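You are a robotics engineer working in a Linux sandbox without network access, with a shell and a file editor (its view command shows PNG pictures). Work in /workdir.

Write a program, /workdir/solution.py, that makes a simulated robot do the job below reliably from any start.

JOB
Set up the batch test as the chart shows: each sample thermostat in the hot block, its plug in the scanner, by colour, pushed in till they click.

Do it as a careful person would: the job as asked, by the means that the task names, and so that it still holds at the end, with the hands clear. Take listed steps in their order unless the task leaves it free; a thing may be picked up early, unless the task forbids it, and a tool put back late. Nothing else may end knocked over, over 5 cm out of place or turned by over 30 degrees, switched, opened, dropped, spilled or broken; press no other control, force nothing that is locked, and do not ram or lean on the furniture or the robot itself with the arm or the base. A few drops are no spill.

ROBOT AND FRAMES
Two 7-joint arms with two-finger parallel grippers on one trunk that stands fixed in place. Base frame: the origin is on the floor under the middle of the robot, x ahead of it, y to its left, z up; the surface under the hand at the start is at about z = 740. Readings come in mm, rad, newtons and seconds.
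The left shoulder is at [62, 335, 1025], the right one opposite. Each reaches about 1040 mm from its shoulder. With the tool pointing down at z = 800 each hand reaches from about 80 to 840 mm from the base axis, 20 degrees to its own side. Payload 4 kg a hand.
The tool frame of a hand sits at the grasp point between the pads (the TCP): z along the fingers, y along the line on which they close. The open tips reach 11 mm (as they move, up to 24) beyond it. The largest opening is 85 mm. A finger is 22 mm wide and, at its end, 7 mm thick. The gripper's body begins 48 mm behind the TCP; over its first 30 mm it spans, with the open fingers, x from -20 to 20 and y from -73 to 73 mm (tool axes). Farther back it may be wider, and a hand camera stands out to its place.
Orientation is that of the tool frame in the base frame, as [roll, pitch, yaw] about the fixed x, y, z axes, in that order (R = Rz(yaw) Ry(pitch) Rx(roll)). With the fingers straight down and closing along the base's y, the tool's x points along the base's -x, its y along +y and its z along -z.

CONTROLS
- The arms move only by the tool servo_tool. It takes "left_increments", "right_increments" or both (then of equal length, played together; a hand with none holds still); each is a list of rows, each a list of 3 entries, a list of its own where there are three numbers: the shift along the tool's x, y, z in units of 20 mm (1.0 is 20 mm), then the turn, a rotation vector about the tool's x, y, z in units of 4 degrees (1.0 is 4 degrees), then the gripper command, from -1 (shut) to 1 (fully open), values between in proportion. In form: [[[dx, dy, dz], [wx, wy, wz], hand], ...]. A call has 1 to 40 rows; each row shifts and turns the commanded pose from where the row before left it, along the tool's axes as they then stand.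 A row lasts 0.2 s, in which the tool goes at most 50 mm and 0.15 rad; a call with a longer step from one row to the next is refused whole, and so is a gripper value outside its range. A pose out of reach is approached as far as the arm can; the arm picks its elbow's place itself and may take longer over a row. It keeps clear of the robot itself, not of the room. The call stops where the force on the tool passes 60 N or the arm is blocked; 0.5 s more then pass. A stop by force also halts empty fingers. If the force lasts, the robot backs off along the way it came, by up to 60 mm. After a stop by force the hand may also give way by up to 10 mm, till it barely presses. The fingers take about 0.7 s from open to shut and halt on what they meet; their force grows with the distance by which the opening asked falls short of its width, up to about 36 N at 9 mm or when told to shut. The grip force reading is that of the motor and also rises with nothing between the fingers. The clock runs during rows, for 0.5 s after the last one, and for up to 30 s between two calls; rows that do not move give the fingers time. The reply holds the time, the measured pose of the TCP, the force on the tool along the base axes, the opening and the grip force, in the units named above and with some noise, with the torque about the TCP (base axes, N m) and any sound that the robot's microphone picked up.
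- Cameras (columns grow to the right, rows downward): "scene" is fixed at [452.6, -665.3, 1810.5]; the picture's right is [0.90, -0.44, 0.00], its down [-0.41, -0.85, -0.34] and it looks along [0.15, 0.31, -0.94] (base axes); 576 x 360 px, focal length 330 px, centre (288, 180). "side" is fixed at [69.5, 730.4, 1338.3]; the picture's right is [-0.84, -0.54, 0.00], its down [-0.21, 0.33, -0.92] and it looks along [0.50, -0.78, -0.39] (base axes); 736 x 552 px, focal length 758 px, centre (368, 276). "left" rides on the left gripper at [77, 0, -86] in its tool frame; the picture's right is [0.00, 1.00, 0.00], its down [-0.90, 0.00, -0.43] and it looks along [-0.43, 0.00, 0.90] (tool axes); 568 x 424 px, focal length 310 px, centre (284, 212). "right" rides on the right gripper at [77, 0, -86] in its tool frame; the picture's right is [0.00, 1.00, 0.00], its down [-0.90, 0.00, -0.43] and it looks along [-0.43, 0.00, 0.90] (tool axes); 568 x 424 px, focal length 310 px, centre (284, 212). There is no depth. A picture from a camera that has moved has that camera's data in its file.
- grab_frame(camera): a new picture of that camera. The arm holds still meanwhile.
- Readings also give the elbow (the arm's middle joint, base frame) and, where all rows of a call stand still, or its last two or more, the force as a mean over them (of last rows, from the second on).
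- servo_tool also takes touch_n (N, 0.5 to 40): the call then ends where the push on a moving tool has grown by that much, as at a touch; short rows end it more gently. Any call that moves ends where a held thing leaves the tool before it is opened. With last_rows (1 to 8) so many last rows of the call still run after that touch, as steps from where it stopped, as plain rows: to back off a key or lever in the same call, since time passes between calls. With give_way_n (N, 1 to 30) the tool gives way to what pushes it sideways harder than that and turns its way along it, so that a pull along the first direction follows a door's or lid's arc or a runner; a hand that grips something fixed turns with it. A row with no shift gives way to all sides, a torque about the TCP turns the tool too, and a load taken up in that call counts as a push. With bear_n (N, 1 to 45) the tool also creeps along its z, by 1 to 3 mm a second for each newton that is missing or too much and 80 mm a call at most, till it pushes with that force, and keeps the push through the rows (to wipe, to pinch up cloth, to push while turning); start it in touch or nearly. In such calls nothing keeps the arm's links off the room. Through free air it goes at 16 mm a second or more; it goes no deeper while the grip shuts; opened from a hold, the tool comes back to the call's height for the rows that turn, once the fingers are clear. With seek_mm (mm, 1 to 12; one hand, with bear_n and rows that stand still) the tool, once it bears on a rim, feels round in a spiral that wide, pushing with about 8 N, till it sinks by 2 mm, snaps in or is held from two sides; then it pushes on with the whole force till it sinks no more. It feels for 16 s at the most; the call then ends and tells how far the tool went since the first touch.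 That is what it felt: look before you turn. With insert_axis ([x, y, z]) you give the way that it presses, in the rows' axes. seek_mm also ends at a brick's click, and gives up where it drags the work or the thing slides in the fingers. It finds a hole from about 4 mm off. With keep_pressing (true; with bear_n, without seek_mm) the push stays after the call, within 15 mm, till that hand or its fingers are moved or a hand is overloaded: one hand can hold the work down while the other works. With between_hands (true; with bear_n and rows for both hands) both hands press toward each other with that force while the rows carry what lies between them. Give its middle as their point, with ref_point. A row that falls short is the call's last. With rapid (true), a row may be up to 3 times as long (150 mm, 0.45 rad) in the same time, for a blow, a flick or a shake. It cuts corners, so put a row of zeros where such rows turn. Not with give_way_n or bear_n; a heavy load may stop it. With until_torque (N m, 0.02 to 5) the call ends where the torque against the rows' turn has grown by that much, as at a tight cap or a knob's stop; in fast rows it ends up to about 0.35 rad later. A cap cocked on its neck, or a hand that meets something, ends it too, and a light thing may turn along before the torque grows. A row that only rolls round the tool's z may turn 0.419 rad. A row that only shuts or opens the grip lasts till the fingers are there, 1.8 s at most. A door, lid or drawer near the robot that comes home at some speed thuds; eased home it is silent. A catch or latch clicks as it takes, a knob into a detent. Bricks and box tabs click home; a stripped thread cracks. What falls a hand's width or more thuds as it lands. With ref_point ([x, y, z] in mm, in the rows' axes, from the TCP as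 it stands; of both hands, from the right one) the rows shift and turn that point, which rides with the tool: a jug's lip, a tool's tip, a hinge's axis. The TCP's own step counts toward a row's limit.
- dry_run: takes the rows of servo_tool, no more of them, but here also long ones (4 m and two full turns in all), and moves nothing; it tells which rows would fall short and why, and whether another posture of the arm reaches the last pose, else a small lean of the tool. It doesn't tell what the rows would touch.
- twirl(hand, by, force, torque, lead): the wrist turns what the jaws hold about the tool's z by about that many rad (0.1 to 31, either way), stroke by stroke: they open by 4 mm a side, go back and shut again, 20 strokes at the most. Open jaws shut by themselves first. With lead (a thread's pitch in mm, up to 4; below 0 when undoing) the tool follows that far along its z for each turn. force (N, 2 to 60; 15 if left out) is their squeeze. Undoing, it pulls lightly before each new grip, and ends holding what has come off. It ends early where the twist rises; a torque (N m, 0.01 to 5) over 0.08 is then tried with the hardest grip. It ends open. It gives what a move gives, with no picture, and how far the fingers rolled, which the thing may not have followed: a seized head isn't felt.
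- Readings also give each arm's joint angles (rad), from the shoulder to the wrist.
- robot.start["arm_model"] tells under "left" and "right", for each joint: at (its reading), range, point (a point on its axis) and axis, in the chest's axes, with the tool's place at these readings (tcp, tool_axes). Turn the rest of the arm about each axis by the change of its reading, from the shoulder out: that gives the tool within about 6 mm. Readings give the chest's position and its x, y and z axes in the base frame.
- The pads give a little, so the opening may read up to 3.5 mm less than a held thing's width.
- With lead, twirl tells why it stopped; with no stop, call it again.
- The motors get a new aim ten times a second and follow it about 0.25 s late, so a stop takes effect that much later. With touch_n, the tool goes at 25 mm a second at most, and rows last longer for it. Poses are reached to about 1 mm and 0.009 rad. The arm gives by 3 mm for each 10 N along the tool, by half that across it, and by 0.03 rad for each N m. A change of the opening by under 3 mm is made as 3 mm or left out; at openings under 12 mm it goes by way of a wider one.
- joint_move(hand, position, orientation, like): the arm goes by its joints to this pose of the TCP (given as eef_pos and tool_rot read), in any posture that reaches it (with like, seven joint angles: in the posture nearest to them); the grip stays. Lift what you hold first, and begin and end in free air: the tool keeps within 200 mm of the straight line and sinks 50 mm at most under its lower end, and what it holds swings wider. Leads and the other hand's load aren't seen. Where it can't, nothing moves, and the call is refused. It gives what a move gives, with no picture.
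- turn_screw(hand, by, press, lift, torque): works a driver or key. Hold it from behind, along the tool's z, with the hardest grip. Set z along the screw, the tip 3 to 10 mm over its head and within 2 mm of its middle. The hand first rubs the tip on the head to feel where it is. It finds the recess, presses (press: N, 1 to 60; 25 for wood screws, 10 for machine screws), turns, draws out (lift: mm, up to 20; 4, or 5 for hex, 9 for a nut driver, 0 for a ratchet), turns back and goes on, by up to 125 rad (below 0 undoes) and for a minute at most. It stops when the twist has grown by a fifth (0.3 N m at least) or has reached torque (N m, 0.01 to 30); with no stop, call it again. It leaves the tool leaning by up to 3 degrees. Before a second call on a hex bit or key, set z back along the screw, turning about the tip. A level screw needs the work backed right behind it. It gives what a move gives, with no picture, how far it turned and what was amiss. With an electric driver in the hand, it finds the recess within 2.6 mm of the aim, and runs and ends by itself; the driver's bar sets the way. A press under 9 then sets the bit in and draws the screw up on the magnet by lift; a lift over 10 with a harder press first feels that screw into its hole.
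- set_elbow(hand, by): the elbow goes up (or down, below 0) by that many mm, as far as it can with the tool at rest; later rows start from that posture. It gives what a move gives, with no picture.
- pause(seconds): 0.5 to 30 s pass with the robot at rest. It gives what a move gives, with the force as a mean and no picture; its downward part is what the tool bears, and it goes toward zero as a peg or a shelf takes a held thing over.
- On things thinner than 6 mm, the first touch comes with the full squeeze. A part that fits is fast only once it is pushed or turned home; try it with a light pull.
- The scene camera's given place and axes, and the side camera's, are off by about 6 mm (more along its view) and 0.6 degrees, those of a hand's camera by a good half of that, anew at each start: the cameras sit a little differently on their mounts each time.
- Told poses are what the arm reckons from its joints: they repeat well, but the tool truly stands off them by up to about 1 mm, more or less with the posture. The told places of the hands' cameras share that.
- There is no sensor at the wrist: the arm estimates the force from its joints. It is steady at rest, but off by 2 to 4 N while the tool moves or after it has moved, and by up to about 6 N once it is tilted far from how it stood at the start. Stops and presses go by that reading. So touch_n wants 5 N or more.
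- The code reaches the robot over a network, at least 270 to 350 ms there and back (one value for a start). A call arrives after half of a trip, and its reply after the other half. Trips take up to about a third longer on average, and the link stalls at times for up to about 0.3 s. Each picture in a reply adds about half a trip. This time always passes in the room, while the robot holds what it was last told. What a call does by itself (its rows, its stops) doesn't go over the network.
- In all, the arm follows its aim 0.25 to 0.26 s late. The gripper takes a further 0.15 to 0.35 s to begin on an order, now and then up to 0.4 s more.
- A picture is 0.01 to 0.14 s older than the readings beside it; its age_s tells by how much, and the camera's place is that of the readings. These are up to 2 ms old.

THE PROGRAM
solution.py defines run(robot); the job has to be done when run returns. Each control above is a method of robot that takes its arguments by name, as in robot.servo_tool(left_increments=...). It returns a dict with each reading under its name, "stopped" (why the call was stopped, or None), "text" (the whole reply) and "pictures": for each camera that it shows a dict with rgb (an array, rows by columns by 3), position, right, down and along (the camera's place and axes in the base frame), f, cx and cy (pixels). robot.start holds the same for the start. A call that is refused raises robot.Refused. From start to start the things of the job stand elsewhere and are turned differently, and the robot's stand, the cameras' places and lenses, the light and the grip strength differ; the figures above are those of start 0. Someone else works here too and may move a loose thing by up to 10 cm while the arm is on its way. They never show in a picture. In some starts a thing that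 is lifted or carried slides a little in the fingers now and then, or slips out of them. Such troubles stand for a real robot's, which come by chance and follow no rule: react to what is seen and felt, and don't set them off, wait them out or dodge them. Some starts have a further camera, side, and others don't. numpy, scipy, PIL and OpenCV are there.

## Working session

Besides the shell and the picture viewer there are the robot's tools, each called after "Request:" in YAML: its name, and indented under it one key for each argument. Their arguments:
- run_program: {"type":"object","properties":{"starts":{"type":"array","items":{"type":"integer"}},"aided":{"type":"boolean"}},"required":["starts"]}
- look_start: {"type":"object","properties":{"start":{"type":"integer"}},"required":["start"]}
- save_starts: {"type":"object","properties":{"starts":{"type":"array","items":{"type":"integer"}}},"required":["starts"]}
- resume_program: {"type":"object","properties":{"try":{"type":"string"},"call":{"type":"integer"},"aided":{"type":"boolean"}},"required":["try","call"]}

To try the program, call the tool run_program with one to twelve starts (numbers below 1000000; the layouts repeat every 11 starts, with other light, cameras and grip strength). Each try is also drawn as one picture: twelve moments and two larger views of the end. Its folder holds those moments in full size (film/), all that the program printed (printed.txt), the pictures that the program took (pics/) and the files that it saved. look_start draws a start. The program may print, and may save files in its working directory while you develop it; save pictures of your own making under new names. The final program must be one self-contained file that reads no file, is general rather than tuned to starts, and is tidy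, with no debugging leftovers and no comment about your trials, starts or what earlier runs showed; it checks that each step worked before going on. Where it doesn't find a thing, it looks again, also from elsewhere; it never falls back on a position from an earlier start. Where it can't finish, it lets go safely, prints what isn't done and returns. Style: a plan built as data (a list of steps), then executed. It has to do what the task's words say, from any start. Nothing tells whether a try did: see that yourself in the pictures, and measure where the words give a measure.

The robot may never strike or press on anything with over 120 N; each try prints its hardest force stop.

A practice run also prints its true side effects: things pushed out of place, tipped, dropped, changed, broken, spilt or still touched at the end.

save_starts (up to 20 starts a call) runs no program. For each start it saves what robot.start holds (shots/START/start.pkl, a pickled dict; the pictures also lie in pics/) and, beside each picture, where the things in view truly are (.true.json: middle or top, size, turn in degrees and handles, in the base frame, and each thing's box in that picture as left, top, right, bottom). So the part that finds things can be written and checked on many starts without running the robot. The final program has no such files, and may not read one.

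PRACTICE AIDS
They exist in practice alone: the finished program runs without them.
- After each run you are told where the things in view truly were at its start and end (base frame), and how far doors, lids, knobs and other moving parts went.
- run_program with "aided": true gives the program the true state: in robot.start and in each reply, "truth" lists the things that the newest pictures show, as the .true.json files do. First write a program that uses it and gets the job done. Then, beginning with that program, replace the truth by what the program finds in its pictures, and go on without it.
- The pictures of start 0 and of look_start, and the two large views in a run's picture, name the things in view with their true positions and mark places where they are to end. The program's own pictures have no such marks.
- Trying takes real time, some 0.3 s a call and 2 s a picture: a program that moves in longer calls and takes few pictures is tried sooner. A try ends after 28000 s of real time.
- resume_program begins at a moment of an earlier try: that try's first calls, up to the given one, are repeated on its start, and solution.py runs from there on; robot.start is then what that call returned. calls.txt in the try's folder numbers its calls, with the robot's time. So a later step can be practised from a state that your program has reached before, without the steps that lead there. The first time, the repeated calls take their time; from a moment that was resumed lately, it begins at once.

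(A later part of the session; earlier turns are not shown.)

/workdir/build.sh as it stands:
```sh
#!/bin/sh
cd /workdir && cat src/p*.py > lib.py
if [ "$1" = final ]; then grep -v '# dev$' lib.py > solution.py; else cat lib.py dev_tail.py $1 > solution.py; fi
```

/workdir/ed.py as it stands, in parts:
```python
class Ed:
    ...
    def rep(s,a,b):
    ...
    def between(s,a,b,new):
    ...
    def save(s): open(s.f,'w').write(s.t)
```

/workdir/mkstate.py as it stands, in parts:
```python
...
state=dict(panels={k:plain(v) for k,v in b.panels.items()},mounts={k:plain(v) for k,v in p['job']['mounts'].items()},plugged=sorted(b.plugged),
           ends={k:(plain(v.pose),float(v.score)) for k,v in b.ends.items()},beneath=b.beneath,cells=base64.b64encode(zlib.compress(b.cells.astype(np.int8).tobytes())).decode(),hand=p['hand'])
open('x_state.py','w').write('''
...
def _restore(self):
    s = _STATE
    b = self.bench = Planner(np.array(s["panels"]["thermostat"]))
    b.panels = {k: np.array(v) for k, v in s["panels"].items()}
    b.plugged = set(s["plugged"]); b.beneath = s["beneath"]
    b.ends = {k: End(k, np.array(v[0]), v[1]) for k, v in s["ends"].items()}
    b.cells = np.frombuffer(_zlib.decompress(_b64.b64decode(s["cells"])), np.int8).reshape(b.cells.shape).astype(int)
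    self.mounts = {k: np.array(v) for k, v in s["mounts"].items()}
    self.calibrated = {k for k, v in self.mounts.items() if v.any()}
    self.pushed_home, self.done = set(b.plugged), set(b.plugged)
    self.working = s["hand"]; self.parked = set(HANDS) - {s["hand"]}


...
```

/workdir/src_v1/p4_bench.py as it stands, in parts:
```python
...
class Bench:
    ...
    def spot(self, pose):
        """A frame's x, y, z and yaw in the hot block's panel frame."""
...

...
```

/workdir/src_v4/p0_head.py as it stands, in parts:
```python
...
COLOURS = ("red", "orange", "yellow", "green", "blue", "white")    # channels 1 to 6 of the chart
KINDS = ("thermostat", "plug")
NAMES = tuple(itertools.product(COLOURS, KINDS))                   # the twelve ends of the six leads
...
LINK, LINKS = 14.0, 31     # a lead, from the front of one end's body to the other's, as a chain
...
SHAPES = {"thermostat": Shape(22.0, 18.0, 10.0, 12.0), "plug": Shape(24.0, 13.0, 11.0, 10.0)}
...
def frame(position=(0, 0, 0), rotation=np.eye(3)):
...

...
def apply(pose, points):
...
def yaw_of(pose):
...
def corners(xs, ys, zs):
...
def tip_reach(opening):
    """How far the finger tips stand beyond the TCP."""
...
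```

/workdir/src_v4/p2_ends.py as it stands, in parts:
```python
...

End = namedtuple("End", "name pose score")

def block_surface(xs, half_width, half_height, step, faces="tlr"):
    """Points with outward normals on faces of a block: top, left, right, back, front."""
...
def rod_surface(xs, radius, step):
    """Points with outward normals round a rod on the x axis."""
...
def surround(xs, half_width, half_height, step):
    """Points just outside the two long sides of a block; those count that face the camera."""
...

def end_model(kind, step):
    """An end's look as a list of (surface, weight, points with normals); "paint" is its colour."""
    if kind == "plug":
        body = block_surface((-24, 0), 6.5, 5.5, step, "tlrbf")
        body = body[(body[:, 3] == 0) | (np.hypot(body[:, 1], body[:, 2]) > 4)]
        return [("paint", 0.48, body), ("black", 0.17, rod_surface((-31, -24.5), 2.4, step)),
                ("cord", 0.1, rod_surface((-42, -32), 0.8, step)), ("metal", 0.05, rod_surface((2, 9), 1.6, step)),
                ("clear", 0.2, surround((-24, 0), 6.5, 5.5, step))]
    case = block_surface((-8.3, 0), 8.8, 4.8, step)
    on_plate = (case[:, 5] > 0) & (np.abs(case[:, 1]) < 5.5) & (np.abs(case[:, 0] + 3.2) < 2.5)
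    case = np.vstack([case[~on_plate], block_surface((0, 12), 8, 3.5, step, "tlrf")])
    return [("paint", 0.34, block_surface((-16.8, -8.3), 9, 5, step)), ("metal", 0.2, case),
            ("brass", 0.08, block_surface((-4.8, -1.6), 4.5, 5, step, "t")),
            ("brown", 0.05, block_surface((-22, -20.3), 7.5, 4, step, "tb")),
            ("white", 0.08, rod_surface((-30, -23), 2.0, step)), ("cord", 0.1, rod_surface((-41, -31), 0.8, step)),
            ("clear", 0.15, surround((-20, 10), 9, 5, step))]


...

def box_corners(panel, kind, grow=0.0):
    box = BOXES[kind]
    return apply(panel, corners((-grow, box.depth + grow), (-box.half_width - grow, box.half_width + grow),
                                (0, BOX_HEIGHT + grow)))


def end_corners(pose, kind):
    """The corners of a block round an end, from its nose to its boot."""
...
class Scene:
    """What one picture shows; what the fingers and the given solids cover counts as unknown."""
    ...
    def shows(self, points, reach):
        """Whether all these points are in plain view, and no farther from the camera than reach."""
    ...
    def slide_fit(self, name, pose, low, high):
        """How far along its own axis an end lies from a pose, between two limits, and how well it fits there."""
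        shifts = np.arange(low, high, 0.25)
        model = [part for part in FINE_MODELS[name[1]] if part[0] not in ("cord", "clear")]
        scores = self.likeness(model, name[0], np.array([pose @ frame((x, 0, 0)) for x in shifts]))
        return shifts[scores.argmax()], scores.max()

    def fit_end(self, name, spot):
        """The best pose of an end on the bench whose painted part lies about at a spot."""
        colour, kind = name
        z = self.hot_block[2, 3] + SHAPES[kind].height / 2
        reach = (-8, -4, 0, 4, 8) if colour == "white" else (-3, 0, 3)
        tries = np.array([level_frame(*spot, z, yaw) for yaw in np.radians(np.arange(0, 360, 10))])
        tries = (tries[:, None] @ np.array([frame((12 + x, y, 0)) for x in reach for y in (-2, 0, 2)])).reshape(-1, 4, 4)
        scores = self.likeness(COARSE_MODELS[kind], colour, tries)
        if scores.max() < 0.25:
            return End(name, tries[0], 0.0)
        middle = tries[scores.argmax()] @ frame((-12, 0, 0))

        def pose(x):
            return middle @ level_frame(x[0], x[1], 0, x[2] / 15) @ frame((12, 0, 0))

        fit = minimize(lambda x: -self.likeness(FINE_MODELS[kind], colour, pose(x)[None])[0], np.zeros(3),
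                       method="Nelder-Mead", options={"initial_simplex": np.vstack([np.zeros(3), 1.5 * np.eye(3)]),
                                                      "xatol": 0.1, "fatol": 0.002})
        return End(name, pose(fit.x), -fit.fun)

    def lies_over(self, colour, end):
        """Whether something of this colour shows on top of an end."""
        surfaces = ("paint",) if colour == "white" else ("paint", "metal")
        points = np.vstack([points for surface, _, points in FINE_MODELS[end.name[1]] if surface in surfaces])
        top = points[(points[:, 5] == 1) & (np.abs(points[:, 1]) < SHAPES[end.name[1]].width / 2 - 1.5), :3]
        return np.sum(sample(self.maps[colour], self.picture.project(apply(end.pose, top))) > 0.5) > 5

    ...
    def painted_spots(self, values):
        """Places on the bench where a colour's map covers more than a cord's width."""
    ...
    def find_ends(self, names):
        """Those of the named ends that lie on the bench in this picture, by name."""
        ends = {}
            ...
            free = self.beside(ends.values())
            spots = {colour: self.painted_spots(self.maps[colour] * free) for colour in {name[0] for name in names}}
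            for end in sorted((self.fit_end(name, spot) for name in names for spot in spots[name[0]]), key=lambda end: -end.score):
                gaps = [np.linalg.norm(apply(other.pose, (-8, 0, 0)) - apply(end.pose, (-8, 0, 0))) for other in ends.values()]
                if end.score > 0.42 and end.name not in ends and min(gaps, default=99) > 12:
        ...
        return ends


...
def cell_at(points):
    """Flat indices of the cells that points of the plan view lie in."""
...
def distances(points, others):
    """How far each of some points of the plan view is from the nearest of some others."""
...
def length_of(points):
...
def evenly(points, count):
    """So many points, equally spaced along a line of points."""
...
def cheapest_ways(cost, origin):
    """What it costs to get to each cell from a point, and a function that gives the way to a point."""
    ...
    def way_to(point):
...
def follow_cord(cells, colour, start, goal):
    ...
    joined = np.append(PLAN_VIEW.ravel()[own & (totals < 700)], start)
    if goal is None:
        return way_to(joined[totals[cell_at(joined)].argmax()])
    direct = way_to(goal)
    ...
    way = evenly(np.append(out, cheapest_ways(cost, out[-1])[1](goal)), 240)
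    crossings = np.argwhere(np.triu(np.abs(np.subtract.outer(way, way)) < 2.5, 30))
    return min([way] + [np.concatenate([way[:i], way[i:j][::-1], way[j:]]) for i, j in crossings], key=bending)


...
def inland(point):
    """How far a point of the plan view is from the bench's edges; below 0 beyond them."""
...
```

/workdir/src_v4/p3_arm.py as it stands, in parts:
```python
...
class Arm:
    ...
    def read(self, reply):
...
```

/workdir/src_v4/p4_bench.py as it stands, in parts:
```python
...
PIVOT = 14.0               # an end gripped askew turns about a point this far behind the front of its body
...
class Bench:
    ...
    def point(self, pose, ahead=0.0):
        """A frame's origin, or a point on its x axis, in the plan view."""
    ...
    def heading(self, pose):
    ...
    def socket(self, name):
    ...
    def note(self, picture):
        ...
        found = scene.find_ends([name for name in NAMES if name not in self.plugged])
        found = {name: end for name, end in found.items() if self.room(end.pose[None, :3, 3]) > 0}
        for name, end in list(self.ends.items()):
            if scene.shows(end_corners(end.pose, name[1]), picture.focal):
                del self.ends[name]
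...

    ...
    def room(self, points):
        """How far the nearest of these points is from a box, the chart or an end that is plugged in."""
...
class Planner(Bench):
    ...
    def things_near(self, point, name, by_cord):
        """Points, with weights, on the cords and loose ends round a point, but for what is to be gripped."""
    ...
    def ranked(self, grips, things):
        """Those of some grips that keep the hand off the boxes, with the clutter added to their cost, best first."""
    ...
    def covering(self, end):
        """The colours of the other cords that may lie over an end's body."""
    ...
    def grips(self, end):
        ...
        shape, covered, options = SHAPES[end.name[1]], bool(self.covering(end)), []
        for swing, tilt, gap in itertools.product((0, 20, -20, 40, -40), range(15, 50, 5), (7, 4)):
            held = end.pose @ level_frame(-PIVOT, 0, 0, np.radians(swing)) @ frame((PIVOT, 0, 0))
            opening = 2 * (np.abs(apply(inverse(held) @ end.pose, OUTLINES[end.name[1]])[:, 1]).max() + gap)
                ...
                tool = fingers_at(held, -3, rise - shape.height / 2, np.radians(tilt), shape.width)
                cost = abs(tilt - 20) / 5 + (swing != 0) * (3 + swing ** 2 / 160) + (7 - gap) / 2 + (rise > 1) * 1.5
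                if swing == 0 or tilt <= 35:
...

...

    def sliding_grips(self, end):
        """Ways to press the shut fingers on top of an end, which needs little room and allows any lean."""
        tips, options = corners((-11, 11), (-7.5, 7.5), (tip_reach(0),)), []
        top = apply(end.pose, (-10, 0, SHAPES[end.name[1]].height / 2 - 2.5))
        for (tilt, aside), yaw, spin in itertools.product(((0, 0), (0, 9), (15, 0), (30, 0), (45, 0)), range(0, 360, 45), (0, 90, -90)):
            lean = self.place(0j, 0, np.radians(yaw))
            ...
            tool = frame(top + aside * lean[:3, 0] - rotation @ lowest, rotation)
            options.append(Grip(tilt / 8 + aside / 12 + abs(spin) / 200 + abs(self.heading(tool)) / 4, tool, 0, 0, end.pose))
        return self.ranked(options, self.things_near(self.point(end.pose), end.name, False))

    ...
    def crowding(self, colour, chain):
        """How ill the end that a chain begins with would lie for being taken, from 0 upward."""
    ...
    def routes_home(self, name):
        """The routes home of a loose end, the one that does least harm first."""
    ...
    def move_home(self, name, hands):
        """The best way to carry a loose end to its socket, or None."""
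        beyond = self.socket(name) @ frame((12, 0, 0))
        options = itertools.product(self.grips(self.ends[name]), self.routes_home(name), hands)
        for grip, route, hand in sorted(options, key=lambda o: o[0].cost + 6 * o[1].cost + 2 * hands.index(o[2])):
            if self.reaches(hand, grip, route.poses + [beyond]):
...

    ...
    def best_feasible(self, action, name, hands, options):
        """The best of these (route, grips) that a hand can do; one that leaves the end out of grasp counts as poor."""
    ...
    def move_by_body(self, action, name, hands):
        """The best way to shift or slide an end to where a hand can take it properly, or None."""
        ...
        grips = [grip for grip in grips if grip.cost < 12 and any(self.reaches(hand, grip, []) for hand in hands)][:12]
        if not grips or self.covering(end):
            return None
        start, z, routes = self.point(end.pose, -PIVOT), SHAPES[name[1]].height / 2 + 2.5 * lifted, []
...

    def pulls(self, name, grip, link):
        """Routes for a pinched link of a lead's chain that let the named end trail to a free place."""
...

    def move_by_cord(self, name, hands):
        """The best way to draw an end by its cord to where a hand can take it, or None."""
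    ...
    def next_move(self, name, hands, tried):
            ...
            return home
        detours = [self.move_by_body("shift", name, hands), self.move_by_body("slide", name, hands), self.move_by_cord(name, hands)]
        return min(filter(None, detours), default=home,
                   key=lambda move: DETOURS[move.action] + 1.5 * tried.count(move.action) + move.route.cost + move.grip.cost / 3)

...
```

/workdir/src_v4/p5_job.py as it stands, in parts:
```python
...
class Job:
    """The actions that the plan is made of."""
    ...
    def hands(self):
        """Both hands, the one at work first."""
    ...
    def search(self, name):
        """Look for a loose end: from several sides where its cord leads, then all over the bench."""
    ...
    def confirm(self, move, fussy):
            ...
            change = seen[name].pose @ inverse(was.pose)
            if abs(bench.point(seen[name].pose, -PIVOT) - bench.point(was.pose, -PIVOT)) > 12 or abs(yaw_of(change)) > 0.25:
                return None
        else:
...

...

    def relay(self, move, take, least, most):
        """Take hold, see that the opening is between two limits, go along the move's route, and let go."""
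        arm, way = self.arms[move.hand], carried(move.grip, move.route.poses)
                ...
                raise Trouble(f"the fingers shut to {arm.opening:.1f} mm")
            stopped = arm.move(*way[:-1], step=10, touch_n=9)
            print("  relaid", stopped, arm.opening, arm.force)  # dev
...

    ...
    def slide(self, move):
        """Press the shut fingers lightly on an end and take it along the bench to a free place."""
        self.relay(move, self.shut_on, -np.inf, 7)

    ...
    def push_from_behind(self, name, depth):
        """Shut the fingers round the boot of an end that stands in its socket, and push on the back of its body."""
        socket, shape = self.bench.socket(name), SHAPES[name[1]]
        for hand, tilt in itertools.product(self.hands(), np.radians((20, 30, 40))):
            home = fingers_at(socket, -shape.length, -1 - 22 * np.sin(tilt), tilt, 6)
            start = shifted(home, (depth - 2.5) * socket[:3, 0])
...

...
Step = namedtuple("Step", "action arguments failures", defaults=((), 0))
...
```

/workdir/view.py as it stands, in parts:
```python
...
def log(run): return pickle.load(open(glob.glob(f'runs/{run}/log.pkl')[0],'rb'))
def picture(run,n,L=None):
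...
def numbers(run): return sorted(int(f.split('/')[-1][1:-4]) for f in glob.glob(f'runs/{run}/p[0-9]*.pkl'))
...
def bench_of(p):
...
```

View /workdir/v/a.png

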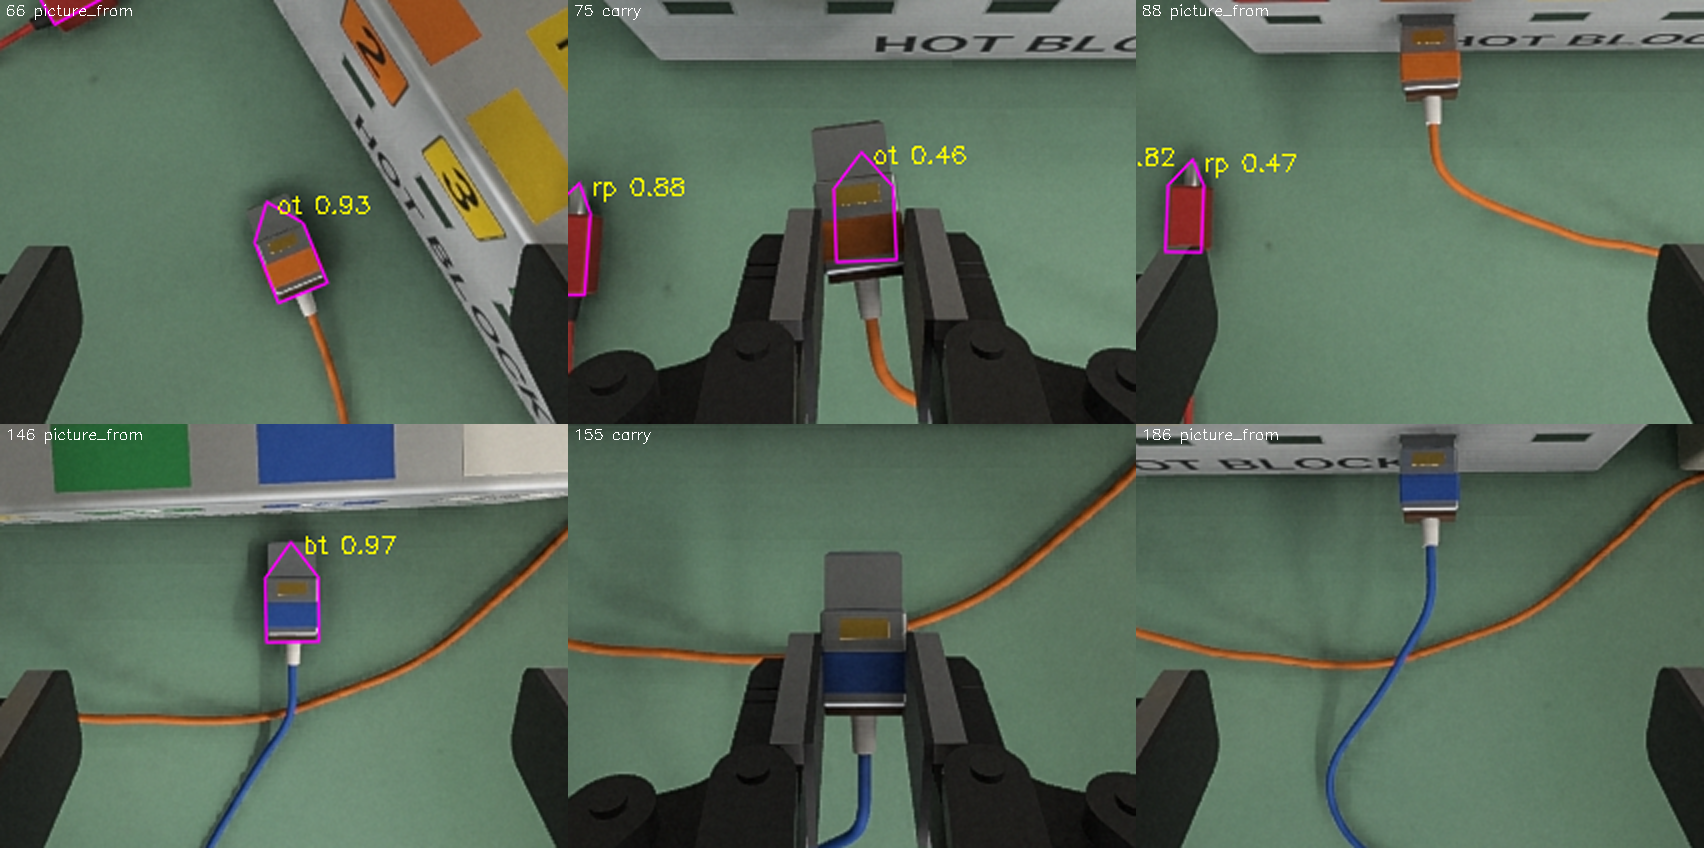

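```bash
cd /workdir && python - <<'E'
import re,glob
import numpy as np
for f in sorted(glob.glob('runs/0[12][0-9]_start*/dev.txt')):
    kind=None; peak=0; res={'t':[],'p':[]}; clicked=False
    for line in open(f):
        m=re.search(r"'(thermostat|plug)'\) plan",line)
        if m: kind=m.group(1)[0]; peak=0; clicked=False
        m=re.match(r"   push \[(.*?)\] \[(.*?)\] (\S+) (\w+)",line)
        if m and kind and not clicked:
            fx=-float(m.group(2).split()[0]); d=float(m.group(1).split()[0])
            if m.group(4)=='True': res[kind].append(round(peak)); clicked=True
            elif d>-8.5: peak=max(peak,fx)
    if len(res['t'])>3: print(f[5:17],res)
E
```

```text
010_start4/d {'t': [12, 25, 18, 12, 19, 16], 'p': [18, 13, 20, 13, 19, 11]}
010_start8/d {'t': [19, 14, 20, 12], 'p': [12, 21, 18, 18, 16]}
013_start3/d {'t': [12, 14, 10, 11, 14, 12], 'p': [8, 12, 8, 20, 15, 15]}
013_start8/d {'t': [21, 17, 10, 13, 15, 12], 'p': [12, 22, 17, 17, 21]}
019_start0/d {'t': [12, 15, 16, 26, 13, 9], 'p': [9, 23, 14, 19, 10, 11]}
019_start1/d {'t': [12, 13, 12, 19, 10, 19], 'p': [13, 11, 13, 10, 12, 19]}
019_start10/ {'t': [17, 17, 11, 17, 13, 13], 'p': [13, 11, 21, 14, 11, 10]}
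019_start2/d {'t': [14, 15, 18, 10, 20, 12], 'p': [21, 10, 22, 20, 20, 21]}
019_start3/d {'t': [12, 13, 9, 15, 14, 11], 'p': [9, 12, 7, 20, 16]}
019_start4/d {'t': [13, 17, 16, 12, 19, 22], 'p': [16, 13, 18, 15, 9, 21]}
019_start5/d {'t': [22, 19, 14, 18, 13, 18], 'p': [8, 21, 10, 16, 16]}
019_start6/d {'t': [11, 9, 15, 13, 12, 13], 'p': [19, 12, 20, 18, 17, 11]}
019_start7/d {'t': [16, 7, 18, 14, 14, 22], 'p': [12, 15, 15, 20, 21, 21]}
019_start8/d {'t': [21, 16, 10, 13, 18, 12], 'p': [12, 19, 20, 16, 18, 24]}
019_start9/d {'t': [16, 10, 15, 16, 17, 16], 'p': [20, 17, 24, 11, 21, 12]}
021_start33/ {'t': [23, 11, 17, 15, 24, 14], 'p': [10, 13, 14, 14, 11, 19]}
021_start34/ {'t': [33, 14, 15, 20, 13], 'p': [21, 17, 24, 20, 12, 16]}
021_start35/ {'t': [12, 30, 22, 15, 12, 14], 'p': [18, 13, 10, 12, 23, 15]}
021_start36/ {'t': [15, 18, 11, 18, 30, 18], 'p': [12, 11, 18, 15, 25, 18]}
021_start37/ {'t': [13, 10, 12, 14, 17, 24], 'p': [21, 14, 10, 10, 10, 20]}
021_start38/ {'t': [23, 13, 10, 12, 20, 11], 'p': [13, 22, 14, 14, 22, 18]}
021_start39/ {'t': [20, 13, 26, 13, 10, 10], 'p': [9, 22, 18, 15, 8, 9]}
021_start40/ {'t': [15, 13, 13, 19, 15, 12], 'p': [18, 7, 13, 19, 22, 14]}
021_start41/ {'t': [16, 12, 14, 18, 12, 27], 'p': [22, 22, 22, 19, 24, 15]}
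021_start42/ {'t': [15, 14, 17, 10, 15, 13], 'p': [14, 16, 13, 13, 13, 11]}
021_start43/ {'t': [18, 14, 14, 13, 13, 10], 'p': [15, 15, 13, 20, 13, 20]}
```

```bash
cd /workdir && python - <<'E'
import re,glob
for run in ('021_start34','021_start36','021_start41','019_start0','021_start39'):
    blocks=re.split(r"\n(?=  \(')",open(f'runs/{run}/dev.txt').read())
    for b in blocks:
        P=re.findall(r"   push \[(.*?)\] \[(.*?)\] (\S+) (\w+)",b)
        if P and max(-float(p[1].split()[0]) for p in P if p[3]=='False')>25.5:
            print(run,b.split('\n')[0][:110]); print('   ',' | '.join('%s %s/%s%s'%(p[0].split()[0],p[1].split()[0],p[1].split()[2],'*' if p[3]=='True' else '') for p in P)); print('   ',re.findall(r"depths.*",b))
E
```

```text
021_start34   ('orange', 'thermostat') plan left take_home (-70+80j) heading 93 tilt 20 opening 32 cost 1.5 route 0.03 [-7
    -9.4 -3.4/2.7 | -8.6 -6.2/2.8 | -6.2 -6.3/3.9 | -5.4 -10./5.5 | -4.6 -13.6/4.7 | -3.4 -16.6/5.5 | -0.9 -17.4/4.1 | 1.4 -19.4/3.8 | 3.2 -19.4/3.7 | -6.9 1.2/0.4 | -3.4 -0.4/1.6 | -3.3 -4.1/1.7 | -3.1 -8.8/3.1 | -2.7 -13.2/3.4 | -2.3 -19.2/5. | -2.2 -21.9/5. | -2. -26.2/6.1 | -1.8 -30.2/7.1 | -1.6 -31.3/6.8 | -1.4 -31.9/5.9 | -1.2 -32.4/5.1 | -1. -33.3/6.4 | 2.8 -32.8/5.6* | 3. -32.7/5.5*
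    ['depths/picture_of None', "depths thermostat {'orange': (-4.5, 0.54)}", 'depths/picture_of None', "depths thermostat {'orange': (-4.5, 0.53)}", 'depths/picture_of None', "depths thermostat {'orange': (-1.0, 0.46)}"]
021_start36   ('red', 'thermostat') plan right take_home (-45+227j) heading -2 tilt 20 opening 32 cost 1.5 route 0.64 [-51
    -9.9 -4.6/1.9 | -9. -6.5/2. | -6.6 -8.3/1.4 | -6.3 -11.1/2.3 | -5.4 -14.5/3.4 | -4.3 -17./3.6 | -2.7 -18.2/3.3 | -0.8 -19.2/3.5 | 1.1 -21.2/2.5 | 3.5 -22.1/3.2 | -6.2 -0.2/1.2 | -3.7 -2.3/0.8 | -3.4 -6./1.2 | -3.2 -9.4/2.3 | -3. -13./2.5 | -2.9 -16.7/2.7 | -2.7 -20./2.8 | -2.6 -24.1/3.4 | -2.4 -27.5/3. | -2.3 -30.5/3.7 | 1.6 -29.9/3.6* | 1.8 -32.3/4.2*
    ['depths/picture_of None', "depths thermostat {'red': (-4.25, 0.61)}", 'depths/picture_of None', "depths thermostat {'red': (-4.0, 0.58)}", 'depths/picture_of None', "depths thermostat {'red': (-0.75, 0.55)}"]
021_start41   ('yellow', 'thermostat') plan right take_home (38+310j) heading 43 tilt 25 opening 26 cost 4.0 route 0.00 [ 
    -10. -4.7/3.3 | -8.2 -8.2/4.3 | -6. -9./2.6 | -5.8 -12.2/3.9 | -4.4 -14.8/4.4 | -3.3 -19.9/4.9 | -2.9 -23.1/4.6 | 1.6 -19.4/6. | 4. -19.7/2.6 | -6.3 -2.1/0.9 | -3.7 -1.1/0.1 | -3.1 -7.4/2.6 | -2.9 -11.6/2.6 | -2.5 -14.5/3.4 | -2.3 -16.3/1.5 | -2.1 -19.9/1.9 | -1.9 -23.3/2.4 | -1.6 -26.7/4.5 | 1.9 -27.1/0.9* | 2.1 -27.5/2.7*
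    ['depths/picture_of None', "depths thermostat {'yellow': (-3.75, 0.55)}", 'depths/picture_of None', "depths thermostat {'yellow': (-3.75, 0.53)}", 'depths/picture_of None', "depths thermostat {'yellow': (-0.5, 0.49)}"]
019_start0   ('green', 'thermostat') plan right take_home (-48-520j) heading 38 tilt 20 opening 32 cost 0.0 route 0.95 [-
    -10.7 -4.6/3.2 | -8.2 -6.5/2.9 | -7.6 -11.2/4.7 | -5.9 -12.9/3.5 | -4.8 -17.4/5.5 | -3.7 -20.4/5. | -2.9 -23.7/5.8 | -1. -26.2/5.9 | 4.5 -19.5/3.3*
    ['depths/picture_of None', "depths thermostat {'green': (-1.5, 0.53)}"]
```

```bash
cd /workdir && python - <<'E'
import re,glob
for f in sorted(glob.glob('runs/0[12][0-9]_start*/dev.txt')):
    T=open(f).read()
    for b in re.split(r"\n(?=  \('\w+', '\w+'\) plan)",T)[1:]:
        h=b.split('\n')[0]
        m=re.match(r"  \('(\w+)', '(\w+)'\) plan (\w+) (\w+) .*tilt (\d+) opening (\d+) cost (\S+)",h)
        if not m: continue
        c,k,hand,a,tilt,op,cost=m.groups(); op=int(op)
        if 'perform' not in b: continue
        shut=re.findall(r"(?:pick_up|relay)/shut_on/set_opening/move \S+ \[.*?\] (\S+)",b)
        rel=re.findall(r"relaid (\S+).*? (\S+) \[",b); trouble=re.findall(r"\n(?:plug_in|free) \w+ \w+: (.{0,50})",b)
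        if a=='take_home' and op>(33 if k=='thermostat' else 28): print(f[5:16],c[0]+k[0],a,'tilt',tilt,'op',op,'cost',cost,shut,'seek' if 'seek' in b else '',trouble)
print()
for f in sorted(glob.glob('runs/0[12][0-9]_start*/dev.txt')):
    T=open(f).read()
    for b in re.split(r"\n(?=  \('\w+', '\w+'\) plan)",T)[1:]:
        h=b.split('\n')[0]
        m=re.match(r"  \('(\w+)', '(\w+)'\) plan (\w+) (\w+) .*tilt (\d+) opening (\d+) cost (\S+)",h)
        if not m: continue
        c,k,hand,a,tilt,op,cost=m.groups(); op=int(op)
        if 'perform' not in b or a!='shift': continue
        rel=re.findall(r"relaid (\S+).*? (\S+) \[",b); trouble=re.findall(r"\n(?:plug_in|free) \w+ \w+: (.{0,50})",b)
        print(f[5:16],c[0]+k[0],'tilt',tilt,'op',op,'cost',cost,rel,trouble)
E
```

```text
019_start0/ op take_home tilt 25 op 48 cost 8.3 []  []
019_start1/ ot take_home tilt 30 op 60 cost 9.3 []  ['the fingers shut to 0.0 mm on it']
019_start1/ op take_home tilt 30 op 48 cost 9.3 []  []
019_start10 rp take_home tilt 30 op 36 cost 7.7 []  []
019_start2/ ot take_home tilt 20 op 60 cost 7.3 []  ['the fingers shut to 26.7 mm on it']
019_start2/ yp take_home tilt 20 op 48 cost 7.3 []  []
019_start3/ op take_home tilt 15 op 30 cost 8.2 []  []
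019_start4/ bt take_home tilt 25 op 60 cost 8.3 []  ['the fingers shut to 0.0 mm on it']
019_start4/ rp take_home tilt 20 op 36 cost 5.7 []  []
019_start6/ yp take_home tilt 25 op 30 cost 8.2 []  []
019_start8/ yt take_home tilt 30 op 60 cost 13.3 []  ['the fingers shut to 0.0 mm on it']
019_start8/ yt take_home tilt 30 op 60 cost 9.3 []  ['the fingers shut to 0.0 mm on it']
019_start9/ rp take_home tilt 30 op 48 cost 9.6 []  []
021_start34 op take_home tilt 35 op 36 cost 8.5 []  []
021_start34 rp take_home tilt 30 op 36 cost 8.2 []  []
021_start35 ot take_home tilt 35 op 47 cost 8.5 [] seek []
021_start37 bt take_home tilt 35 op 47 cost 8.5 []  []
021_start38 yp take_home tilt 15 op 36 cost 6.5 []  []
021_start39 yp take_home tilt 30 op 36 cost 7.5 []  []
021_start41 yt take_home tilt 30 op 60 cost 15.0 []  ['the fingers shut to 0.0 mm on it']
021_start43 rp take_home tilt 35 op 36 cost 8.5 []  []

019_start0/ ot tilt 12 op 50 cost 0.5 [('None', '34.0')] []
019_start0/ gp tilt 12 op 50 cost 0.5 [('None', '33.7')] []
019_start10 wt tilt 35 op 50 cost 5.9 [('None', '34.0')] []
019_start2/ ot tilt 12 op 50 cost 0.5 [('None', '34.4')] []
019_start3/ wt tilt 35 op 50 cost 4.4 [('None', '34.0')] []
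019_start3/ yt tilt 25 op 50 cost 1.1 [('None', '34.0')] []
019_start4/ bt tilt 12 op 50 cost 0.5 [('None', '34.3')] []
019_start4/ op tilt 12 op 50 cost 0.5 [('None', '10.9')] []
019_start7/ rp tilt 12 op 50 cost 2.5 [('None', '33.3')] []
019_start8/ bp tilt 12 op 50 cost 0.5 [('None', '10.8')] []
019_start8/ wt tilt 35 op 50 cost 6.7 [('None', '34.0')] []
021_start33 op tilt 12 op 50 cost 0.5 [('None', '33.7')] []
021_start33 ot tilt 12 op 50 cost 0.5 [('None', '34.3')] []
021_start33 gp tilt 12 op 50 cost 0.5 [('None', '33.3')] []
021_start34 ot tilt 12 op 50 cost 0.5 [('stopped', '0.0')] ['moving it to a better place: stopped in row 8 (lef']
021_start35 yp tilt 12 op 50 cost 0.5 [('None', '34.0')] []
021_start36 op tilt 12 op 50 cost 0.5 [('None', '10.8')] []
021_start36 wt tilt 35 op 50 cost 4.2 [('None', '34.0')] []
021_start36 yt tilt 12 op 50 cost 0.5 [('None', '34.5')] []
021_start37 op tilt 12 op 50 cost 0.5 [('None', '10.7')] []
021_start41 bp tilt 12 op 50 cost 0.5 [('None', '33.7')] []
021_start41 wt tilt 45 op 26 cost 3.3 [('None', '18.2')] []
021_start43 wt tilt 25 op 50 cost 5.1 [('None', '34.0')] []
```

```bash
cd /workdir && cat ed.py && python - <<'E'
from ed import Ed
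e=Ed('p2_ends.py')
e.rep('''End = namedtuple("End", "name pose score")''','''End = namedtuple("End", "name pose score on_edge", defaults=(False,))''')
e.between('def end_model(kind, step):','def box_corners','''def end_model(kind, on_edge, step):
    """An end's look as a list of (surface, weight, points with normals); "paint" is its colour."""
    def block(xs, *halves, faces="tlr"):
        return block_surface(xs, *(halves[::-1] if on_edge else halves), step, faces)

    if kind == "plug":
        body = block((-24, 0), 6.5, 5.5, faces="tlrbf")
        body = body[(body[:, 3] == 0) | (np.hypot(body[:, 1], body[:, 2]) > 4)]
        return [("paint", 0.48, body), ("black", 0.17, rod_surface((-31, -24.5), 2.4, step)),
                ("cord", 0.1, rod_surface((-42, -32), 0.8, step)), ("metal", 0.05, rod_surface((2, 9), 1.6, step)),
                ("clear", 0.2, surround((-24, 0), 6.5, 5.5, step))]
    case = block((-8.3, 0), 8.8, 4.8)
    on_plate = (case[:, 5] > 0) & (np.abs(case[:, 1]) < 5.5) & (np.abs(case[:, 0] + 3.2) < 2.5) & (not on_edge)
    case = np.vstack([case[~on_plate], block((0, 12), 8, 3.5, faces="tlrf")])
    parts = [("paint", 0.34, block((-16.8, -8.3), 9, 5)), ("metal", 0.2, case),
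             ("brown", 0.05, block((-22, -20.3), 7.5, 4, faces="tb")),
             ("white", 0.08, rod_surface((-30, -23), 2.0, step)), ("cord", 0.1, rod_surface((-41, -31), 0.8, step)),
             ("clear", 0.15, surround((-20, 10), *((5, 9) if on_edge else (9, 5)), step))]
    return parts if on_edge else parts + [("brass", 0.08, block((-4.8, -1.6), 4.5, 5, faces="t"))]


LIES = (("plug", False), ("thermostat", False), ("thermostat", True))      # a thermostat may stand on its edge
COARSE_MODELS = {lie: end_model(*lie, 3.5) for lie in LIES}
FINE_MODELS = {lie: end_model(*lie, 1.2) for lie in LIES}


''')
e.rep('FINE_MODELS[name[1]] if part[0]','FINE_MODELS[name[1], False] if part[0]')
e.rep('''    def fit_end(self, name, spot):
        """The best pose of an end on the bench whose painted part lies about at a spot."""
        colour, kind = name
        z = self.hot_block[2, 3] + SHAPES[kind].height / 2''','''    def fit_end(self, name, spot, on_edge=False):
        """The best pose of an end on the bench whose painted part lies about at a spot."""
        colour, kind = name
        z = self.hot_block[2, 3] + (SHAPES[kind].width if on_edge else SHAPES[kind].height) / 2''')
e.rep('COARSE_MODELS[kind]','COARSE_MODELS[kind, on_edge]')
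e.rep('FINE_MODELS[kind], colour','FINE_MODELS[kind, on_edge], colour')
e.rep('''        return End(name, pose(fit.x), -fit.fun)
''','''        return End(name, pose(fit.x), -fit.fun, on_edge)
''')
e.rep('FINE_MODELS[end.name[1]] if','FINE_MODELS[end.name[1], False] if')
e.save()
E
./build.sh; cat > t19.py <<'E'
"""flat against edge fits of thermostats"""
from view import *
import sys
for run in sys.argv[1:]:
    L=log(run); rows=[]
    for n in numbers(run):
        pic,p=picture(run,n,L)
        if 'job' not in p or 'calibrate' in p['names'] or 'carry' in p['names']: continue
        b=bench_of(p)
        solids = [box_corners(b.panels[kind], kind, 1.0) for kind in KINDS]+[end_corners(b.socket(name), name[1]) for name in b.plugged]
        sc=Scene(pic,b.panels['thermostat'],solids)
        found=sc.find_ends([x for x in NAMES if x not in b.plugged])
        for c in COLOURS:
            name=(c,'thermostat')
            if name in b.plugged: continue
            best=max((sc.fit_end(name,s,True) for s in sc.painted_spots(sc.maps[c])),key=lambda e:e.score,default=None)
            if best is None or best.score<0.35: continue
            near=[(e.name[0][0]+e.name[1][0],round(e.score,2)) for e in found.values() if np.linalg.norm(apply(e.pose,(-12,0,0))-apply(best.pose,(-12,0,0)))<14]
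            if best.score>max([s for _,s in near],default=0)-0.05:
                print(run,n,c,'edge %.2f'%best.score,near,np.round(b.point(best.pose)),'%.0f'%np.degrees(b.heading(best.pose)),'shown' if sc.shows(end_corners(best.pose,'thermostat'),pic.focal) else '',flush=True)
E
export OMP_NUM_THREADS=1; (python t19.py 021_start34 > /tmp/a.txt &  python t19.py 021_start33 021_start36 021_start41 > /tmp/b.txt; wait); head -70 /tmp/a.txt; cat /tmp/b.txt | head -40
```

```text
class Ed:
    def __init__(s,f): s.f='src/'+f; s.t=open(s.f).read()
    def rep(s,a,b):
        assert s.t.count(a)==1,(s.t.count(a),a); s.t=s.t.replace(a,b); return s
    def between(s,a,b,new):
        assert s.t.count(a)==1,(s.t.count(a),a); i=s.t.index(a); j=s.t.index(b,i); s.t=s.t[:i]+new+s.t[j:]; return s
    def save(s): open(s.f,'w').write(s.t)
021_start34 28 red edge 0.70 [('rt', np.float64(0.74))] (-87+183j) 0 
021_start34 28 white edge 0.37 [] (-307-95j) -157 
021_start34 31 green edge 0.52 [] (2-523j) 39 
021_start34 31 white edge 0.36 [] (39-474j) 10 
021_start34 60 white edge 0.60 [] (205+14j) 154 
021_start34 139 white edge 0.71 [('wt', np.float64(0.72))] (41-471j) 17 shown
021_start34 142 white edge 0.62 [('wt', np.float64(0.67))] (42-470j) 19 shown
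021_start34 224 green edge 0.42 [] (2-523j) 37 
021_start34 224 white edge 0.64 [('wt', np.float64(0.68))] (41-470j) 18 shown
021_start34 326 red edge 0.56 [] (-70-171j) 179 shown
021_start34 329 red edge 0.64 [('rt', np.float64(0.44))] (-68-168j) 172 shown
021_start34 337 white edge 0.40 [] (-260+63j) 44 
021_start34 342 red edge 0.56 [] (-68-169j) -179 shown
021_start34 345 red edge 0.57 [] (-69-169j) 178 shown
021_start34 348 red edge 0.51 [] (-69-171j) 179 shown
021_start34 351 red edge 0.48 [] (-68-171j) 166 
021_start34 351 white edge 0.45 [] (-291+28j) 13 
021_start34 354 white edge 0.46 [] (-2-507j) 120 
021_start34 371 red edge 0.66 [] (-67-170j) 177 
021_start34 385 red edge 0.56 [] (-64-169j) 177 
021_start34 388 red edge 0.42 [] (-66-172j) 170 shown
021_start34 393 red edge 0.51 [] (-68-170j) -177 shown
021_start34 396 red edge 0.51 [] (-71-168j) 176 
021_start34 399 red edge 0.45 [] (-67-171j) 169 
021_start34 399 white edge 0.53 [] (-290+27j) 11 
021_start34 402 red edge 0.58 [] (-68-169j) -175 
021_start34 402 white edge 0.40 [] (7-525j) -59 
021_start34 419 red edge 0.66 [] (-65-169j) 178 shown
021_start34 419 white edge 0.39 [] (-292-224j) -172 shown
021_start34 424 red edge 0.55 [('rt', np.float64(0.43))] (-68-169j) 179 shown
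021_start34 427 red edge 0.56 [] (-66-169j) 179 shown
021_start34 435 white edge 0.76 [('wt', np.float64(0.81))] (42-472j) 20 shown
021_start34 458 red edge 0.49 [] (-69-167j) -177 shown
021_start34 519 white edge 0.73 [('wt', np.float64(0.74))] (41-470j) 19 shown
021_start34 546 red edge 0.52 [] (-63-172j) 177 shown
021_start34 549 red edge 0.37 [] (-37-179j) -6 shown
021_start34 552 red edge 0.39 [] (-62-170j) -180 
021_start34 555 red edge 0.62 [] (-61-172j) 179 shown
021_start34 567 red edge 0.46 [] (-61-170j) -180 
021_start34 584 red edge 0.50 [] (-59-171j) 178 shown
021_start34 589 red edge 0.62 [] (-62-171j) 179 shown
021_start34 598 red edge 0.48 [] (-61-169j) 179 
021_start34 620 red edge 0.47 [] (-61-170j) -180 shown
021_start34 623 red edge 0.59 [] (-61-172j) 179 shown
021_start34 629 red edge 0.50 [] (-61-169j) 178 
021_start34 651 red edge 0.39 [] (-36-173j) -16 
021_start34 654 red edge 0.59 [] (-62-171j) 179 shown
021_start34 657 red edge 0.62 [] (-62-172j) 179 shown
021_start34 666 red edge 0.50 [] (-61-169j) 180 
021_start34 683 red edge 0.36 [] (-60-174j) 175 shown
021_start34 688 red edge 0.44 [] (-62-170j) 180 shown
021_start34 691 red edge 0.46 [] (-62-171j) -177 
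021_start34 694 red edge 0.35 [] (-61-174j) 176 
021_start34 697 red edge 0.47 [] (-60-169j) 176 
021_start34 714 red edge 0.35 [] (-35-178j) -9 shown
021_start34 719 red edge 0.46 [] (-61-170j) -180 shown
021_start34 722 red edge 0.46 [] (-61-170j) -179 shown
021_start34 728 red edge 0.49 [] (-61-170j) -180 
021_start33 36 white edge 0.77 [('wp', np.float64(0.78))] (-49-440j) 21 
021_start33 39 white edge 0.74 [('wt', np.float64(0.74))] (-54-395j) 20 
021_start33 42 yellow edge 0.35 [] (82+164j) -7 
021_start33 42 white edge 0.41 [] (-285+160j) -158 
021_start33 45 white edge 0.46 [] (203+15j) 170 
021_start33 48 white edge 0.58 [('wp', np.float64(0.6))] (-45-437j) 18 shown
021_start33 102 white edge 0.71 [('wt', np.float64(0.6))] (-279+168j) 15 
021_start33 137 white edge 0.73 [('wt', np.float64(0.64)), ('wp', np.float64(0.45))] (-279+172j) 1 shown
021_start33 189 green edge 0.42 [] (-45-517j) 36 
021_start36 25 yellow edge 0.39 [] (33+231j) -5 
021_start36 211 green edge 0.38 [] (93-565j) 9 
021_start36 214 white edge 0.71 [] (224-257j) -135 
021_start41 30 white edge 0.77 [] (-295-214j) 5 
021_start41 44 white edge 0.40 [] (-114+147j) 27 
021_start41 50 green edge 0.39 [] (-50-508j) -1 
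021_start41 78 white edge 0.36 [] (-11-399j) 104 
021_start41 124 white edge 0.48 [] (-263+47j) 41 
021_start41 160 white edge 0.36 [] (1-427j) -34 
021_start41 173 green edge 0.45 [('gt', np.float64(0.48))] (-50-508j) -1 
021_start41 173 white edge 0.73 [] (-270-233j) 13 
021_start41 308 yellow edge 0.48 [] (146+308j) -42 
```

```bash
cd /workdir && python - <<'E'
from ed import Ed
e=Ed('p2_ends.py')
e.rep('''        return End(name, pose(fit.x), -fit.fun, on_edge)
''','''        return End(name, pose(fit.x), -fit.fun - 0.08 * on_edge, on_edge)

    def fit_any_way_up(self, name, spot):
        """The same, but a thermostat that fits poorly lying flat is also tried on its edge."""
        fits = [self.fit_end(name, spot)]
        if (name[1], True) in LIES and fits[0].score < 0.65:
            fits.append(self.fit_end(name, spot, on_edge=True))
        return max(fits, key=lambda end: end.score)
''')
e.rep('''            for end in sorted((self.fit_end(name, spot) for name in names for spot in spots[name[0]]), key=lambda end: -end.score):
''','''            fits = [self.fit_any_way_up(name, spot) for name in names for spot in spots[name[0]]]
            for end in sorted(fits, key=lambda end: -end.score):
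''')
e.between('''    if goal is None:
        return way_to(joined''','''    crossings = np.argwhere''','''    direct = way_to(joined[totals[cell_at(joined)].argmax()] if goal is None else goal)
    aside = distances(joined, direct)
    if length_of(direct) > 0.72 * LINK * LINKS or np.sum(aside > 12) < 12 or (goal is None and inland(direct[-1]) < 10):
        return direct
    # That was a short cut where the cord crosses or touches itself: go out to the far bend and back by the other strand.
    out = direct if goal is None else way_to(joined[aside.argmax()])
    cost[cell_at(joined[(distances(joined, out[:-5]) < 4) & ((aside > 5) | (goal is None))])] = 3.0
    totals, way_back = cheapest_ways(cost, out[-1])
    strand = joined[aside > 5]
    way = evenly(np.append(out, way_back(strand[totals[cell_at(strand)].argmax()] if goal is None else goal)), 240)
''')
e.save()
e=Ed('p4_bench.py')
e.rep('''        found = {name: end for name, end in found.items() if self.room(end.pose[None, :3, 3]) > 0}
''','''        found = {name: end for name, end in found.items()
                 if self.room(end.pose[None, :3, 3]) > 0 and inland(self.point(end.pose, -10)) > -20}
''')
e.rep('''        for swing, tilt, gap in itertools.product((0, 20, -20, 40, -40), range(15, 50, 5), (7, 4)):
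''','''        swings = (0, 20, -20, 40, -40) if end.name[1] == "plug" else (0, 20, -20)      # a wide body would not turn square
        for swing, tilt, gap in itertools.product(swings, range(15, 50, 5), (7, 4)):
''')
e.rep('(swing != 0) * (3 + swing ** 2 / 160)','(swing != 0) * (3 + abs(swing) / 8)')
e.rep('''    def sliding_grips(self, end):
        """Ways to press the shut fingers on top of an end, which needs little room and allows any lean."""
        tips, options = corners((-11, 11), (-7.5, 7.5), (tip_reach(0),)), []
        top = apply(end.pose, (-10, 0, SHAPES[end.name[1]].height / 2 - 2.5))
''','''    def sliding_grips(self, end, beside=0):
        """Ways to set the shut fingers on top of an end, or beside its top; that needs little room and allows any lean."""
        tips, options = corners((-11, 11), (-7.5, 7.5), (tip_reach(0),)), []
        top = apply(end.pose, (-10, beside, SHAPES[end.name[1]].height / 2 - (1.5 if beside else 2.5)))
''')
e.rep('''tool, 0, 0, end.pose))
        return self.ranked(options, self.things_near(self.point(end.pose), end.name, False))''','''tool, 0, 0, end.pose))
        return self.ranked(options, self.things_near(self.point(end.pose), end.name, bool(beside)))''')
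e.rep('''        beyond = self.socket(name) @ frame((12, 0, 0))
        options = itertools.product(self.grips(self.ends[name]), self.routes_home(name), hands)
''','''        end, beyond = self.ends[name], self.socket(name) @ frame((12, 0, 0))
        options = itertools.product([] if end.on_edge else self.grips(end), self.routes_home(name), hands)
''')
e.rep('''        if not grips or self.covering(end):
''','''        if not grips or end.on_edge or self.covering(end):
''')
e.rep('''    def pulls(self, name, grip, link):''','''    def move_to_topple(self, name, hands):
        """The best way to brush an end that stands on its edge over with the shut fingers, or None."""
        end, options = self.ends[name], []
        for side in (1, -1) if end.on_edge else ():
            route = self.route(name, [end.pose @ frame((0, side * y, 0)) for y in (0, 32, 32)])
            grips = [grip for grip in self.sliding_grips(end, -20 * side) if grip.cost < 12][:20]
            options += [(route._replace(cost=route.cost + self.crowding(name[0], route.chain) + grips[0].cost / 3), grips)] if grips else []
        return self.best_feasible("slide", name, hands, options)

    def pulls(self, name, grip, link):''')
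e.rep('''        detours = [self.move_by_body("shift", name, hands), self.move_by_body("slide", name, hands), self.move_by_cord(name, hands)]
''','''        detours = [self.move_by_body("shift", name, hands), self.move_by_body("slide", name, hands),
                   self.move_to_topple(name, hands), self.move_by_cord(name, hands)]
''')
e.save()
e=Ed('p5_job.py')
e.rep('''            if abs(bench.point(seen[name].pose, -PIVOT) - bench.point(was.pose, -PIVOT)) > 12 or abs(yaw_of(change)) > 0.25:
''','''            if (abs(bench.point(seen[name].pose, -PIVOT) - bench.point(was.pose, -PIVOT)) > 12
                    or abs(yaw_of(change)) > 0.25 or seen[name].on_edge != was.on_edge):
''')
e.rep('''    def relay(self, move, take, least, most):
        """Take hold, see that the opening is between two limits, go along the move's route, and let go."""''','''    def relay(self, move, take, least, most, force=10):
        """Take hold, see that the opening is between two limits, go along the move's route with at most a force, and let go."""''')
e.rep('step=10, touch_n=9)','step=10, touch_n=force)')
e.rep('''self.relay(move, self.shut_on, -np.inf, 7)''','''self.relay(move, self.shut_on, -np.inf, 7, force=22)''')
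e.rep('''        """Shut the fingers round the boot of an end that stands in its socket, and push on the back of its body."""
''','''        """Shut the fingers round the boot of an end that stands in its socket, and push on the back of its body.

        The flatter the fingers lie, the harder the wrist can push."""
''')
e.rep('for hand, tilt in itertools.product(self.hands(), np.radians((20, 30, 40))):','for tilt, hand in itertools.product(np.radians((50, 40, 30, 20)), self.hands()):')
e.save()
E
./build.sh; grep -n "picture" runs/021_start34/dev.txt | sed -n 14,22p; python mkstate.py 021_start34 326; sed -i 's/End(k, np.array(v\[0\]), v\[1\])/End(k, np.array(v[0]), *v[1:])/; s/(plain(v.pose),float(v.score))/(plain(v.pose),float(v.score),bool(v.on_edge))/' mkstate.py; python mkstate.py 021_start34 326
cat > x_foo.py <<'E'

def make_plan():
    return [Step("restore"), Step("connect", ("red",)), Step("inspect_none")]


def _none(self):
    pass


Job.inspect_none = _none
_r0 = Job.restore


def _r1(self):
    _r0(self)
    self.begun = set(self.bench.plugged)


Job.restore = _r1
E
cat x_state.py x_foo.py > x_all.py; ./build.sh x_all.py; sed -n 320,330p runs/021_start34/calls.txt | cut -c1-150
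```

```text
19:   .42 picture left survey/look_at/picture_of/picture_from None
20:   .45 picture left survey/look_at/picture_of/picture_from None
21:   .48 picture left survey/look_at/picture_of/picture_from None
22:   .51 picture left survey/look_at/picture_of/picture_from None
23:   .54 picture left survey/look_at/picture_of/picture_from None
25:   .57 picture left survey/look_at/picture_of/picture_from None
26:   .60 picture left survey/look_at/picture_of/picture_from None
31:   .63 picture left plug_in/line_up/confirm/picture_from None
36:   .76 picture left plug_in/perform/shift/relay None
[('blue', 'plug'), ('blue', 'thermostat'), ('orange', 'plug'), ('orange', 'thermostat'), ('red', 'plug'), ('yellow', 'plug'), ('yellow', 'thermostat')] {('green', 'thermostat'): np.complex128(3-527j), ('green', 'plug'): np.complex128(30-561j), ('white', 'plug'): np.complex128(58-512j), ('white', 'thermostat'): np.complex128(42-471j), ('red', 'thermostat'): np.complex128(-91+170j)}
[('blue', 'plug'), ('blue', 'thermostat'), ('orange', 'plug'), ('orange', 'thermostat'), ('red', 'plug'), ('yellow', 'plug'), ('yellow', 'thermostat')] {('green', 'thermostat'): np.complex128(3-527j), ('green', 'plug'): np.complex128(30-561j), ('white', 'plug'): np.complex128(58-512j), ('white', 'thermostat'): np.complex128(42-471j), ('red', 'thermostat'): np.complex128(-91+170j)}
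320 573.4 s servo_tool
321 574.8 s servo_tool
322 576.1 s servo_tool
323 578.1 s servo_tool
324 578.4 s dry_run
325 580.2 s servo_tool
326 580.5 s grab_frame
327 581.3 s dry_run
328 583.5 s servo_tool
329 583.9 s grab_frame
330 584.7 s dry_run
```

Request:
resume_program:
  try: "021_start34"
  call: 326

```text
start 34: the program ran to its end; ended at 792 s after 135 calls; force stops 0; side effects: none; picture: runs/022_start34/film.png
truly, at the start (base frame, mm): red test lead middle [515.0, 223.0, 740.0]; red sample thermostat middle [633.0, 240.0, 745.0], turned -92.0 degrees; red test plug middle [629.0, 197.0, 745.0], turned -92.0 degrees; orange test lead middle [688.0, -82.0, 742.0]; orange sample thermostat middle [681.0, 144.0, 745.0], turned 2.0 degrees; orange test plug middle [694.0, -307.0, 745.0], turned -178.0 degrees; yellow test lead middle [559.0, 350.0, 742.0]; yellow sample thermostat middle [673.0, 361.0, 745.0], turned -95.0 degrees; yellow test plug middle [667.0, 317.0, 745.0], turned -95.0 degrees; green test lead middle [646.0, -565.0, 742.0]; green sample thermostat middle [723.0, -475.0, 745.0], turned -51.0 degrees; green test plug middle [749.0, -510.0, 745.0], turned -51.0 degrees; blue test lead middle [591.0, -74.0, 742.0]; blue sample thermostat middle [625.0, 150.0, 745.0], turned -9.0 degrees; blue test plug middle [556.0, -297.0, 745.0], turned 171.0 degrees; white test lead middle [665.0, -428.0, 742.0]
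truly, at the end (base frame, mm): red test lead middle [646.0, 13.0, 752.0]; red sample thermostat middle [705.0, 161.0, 749.0], turned -85.0 degrees; red test plug middle [717.0, -131.0, 785.0], turned -89.0 degrees; orange test lead middle [653.0, -50.0, 754.0]; orange sample thermostat middle [720.0, 118.0, 785.0], turned -91.0 degrees; orange test plug middle [718.0, -168.0, 785.0], turned -90.0 degrees; yellow test lead middle [668.0, -69.0, 767.0]; yellow sample thermostat middle [720.0, 75.0, 785.0], turned -90.0 degrees; yellow test plug middle [717.0, -206.0, 786.0], turned -90.0 degrees; green test lead middle [646.0, -565.0, 742.0]; green sample thermostat middle [723.0, -475.0, 745.0], turned -51.0 degrees; green test plug middle [749.0, -510.0, 745.0], turned -51.0 degrees; blue test lead middle [634.0, -128.0, 754.0]; blue sample thermostat middle [720.0, -8.0, 785.0], turned -90.0 degrees; blue test plug middle [718.0, -282.0, 785.0], turned -90.0 degrees; white test lead middle [665.0, -428.0, 742.0]
plug_in red thermostat: moving it to a better place: stopped in row 14 (right hand): the force on the tool cha
plug_in red thermostat: it did not stay in its socket
plug_in red thermostat: it does not stay in sight and in reach
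Not done: red thermostat, green thermostat, green plug, white thermostat, white plug
```

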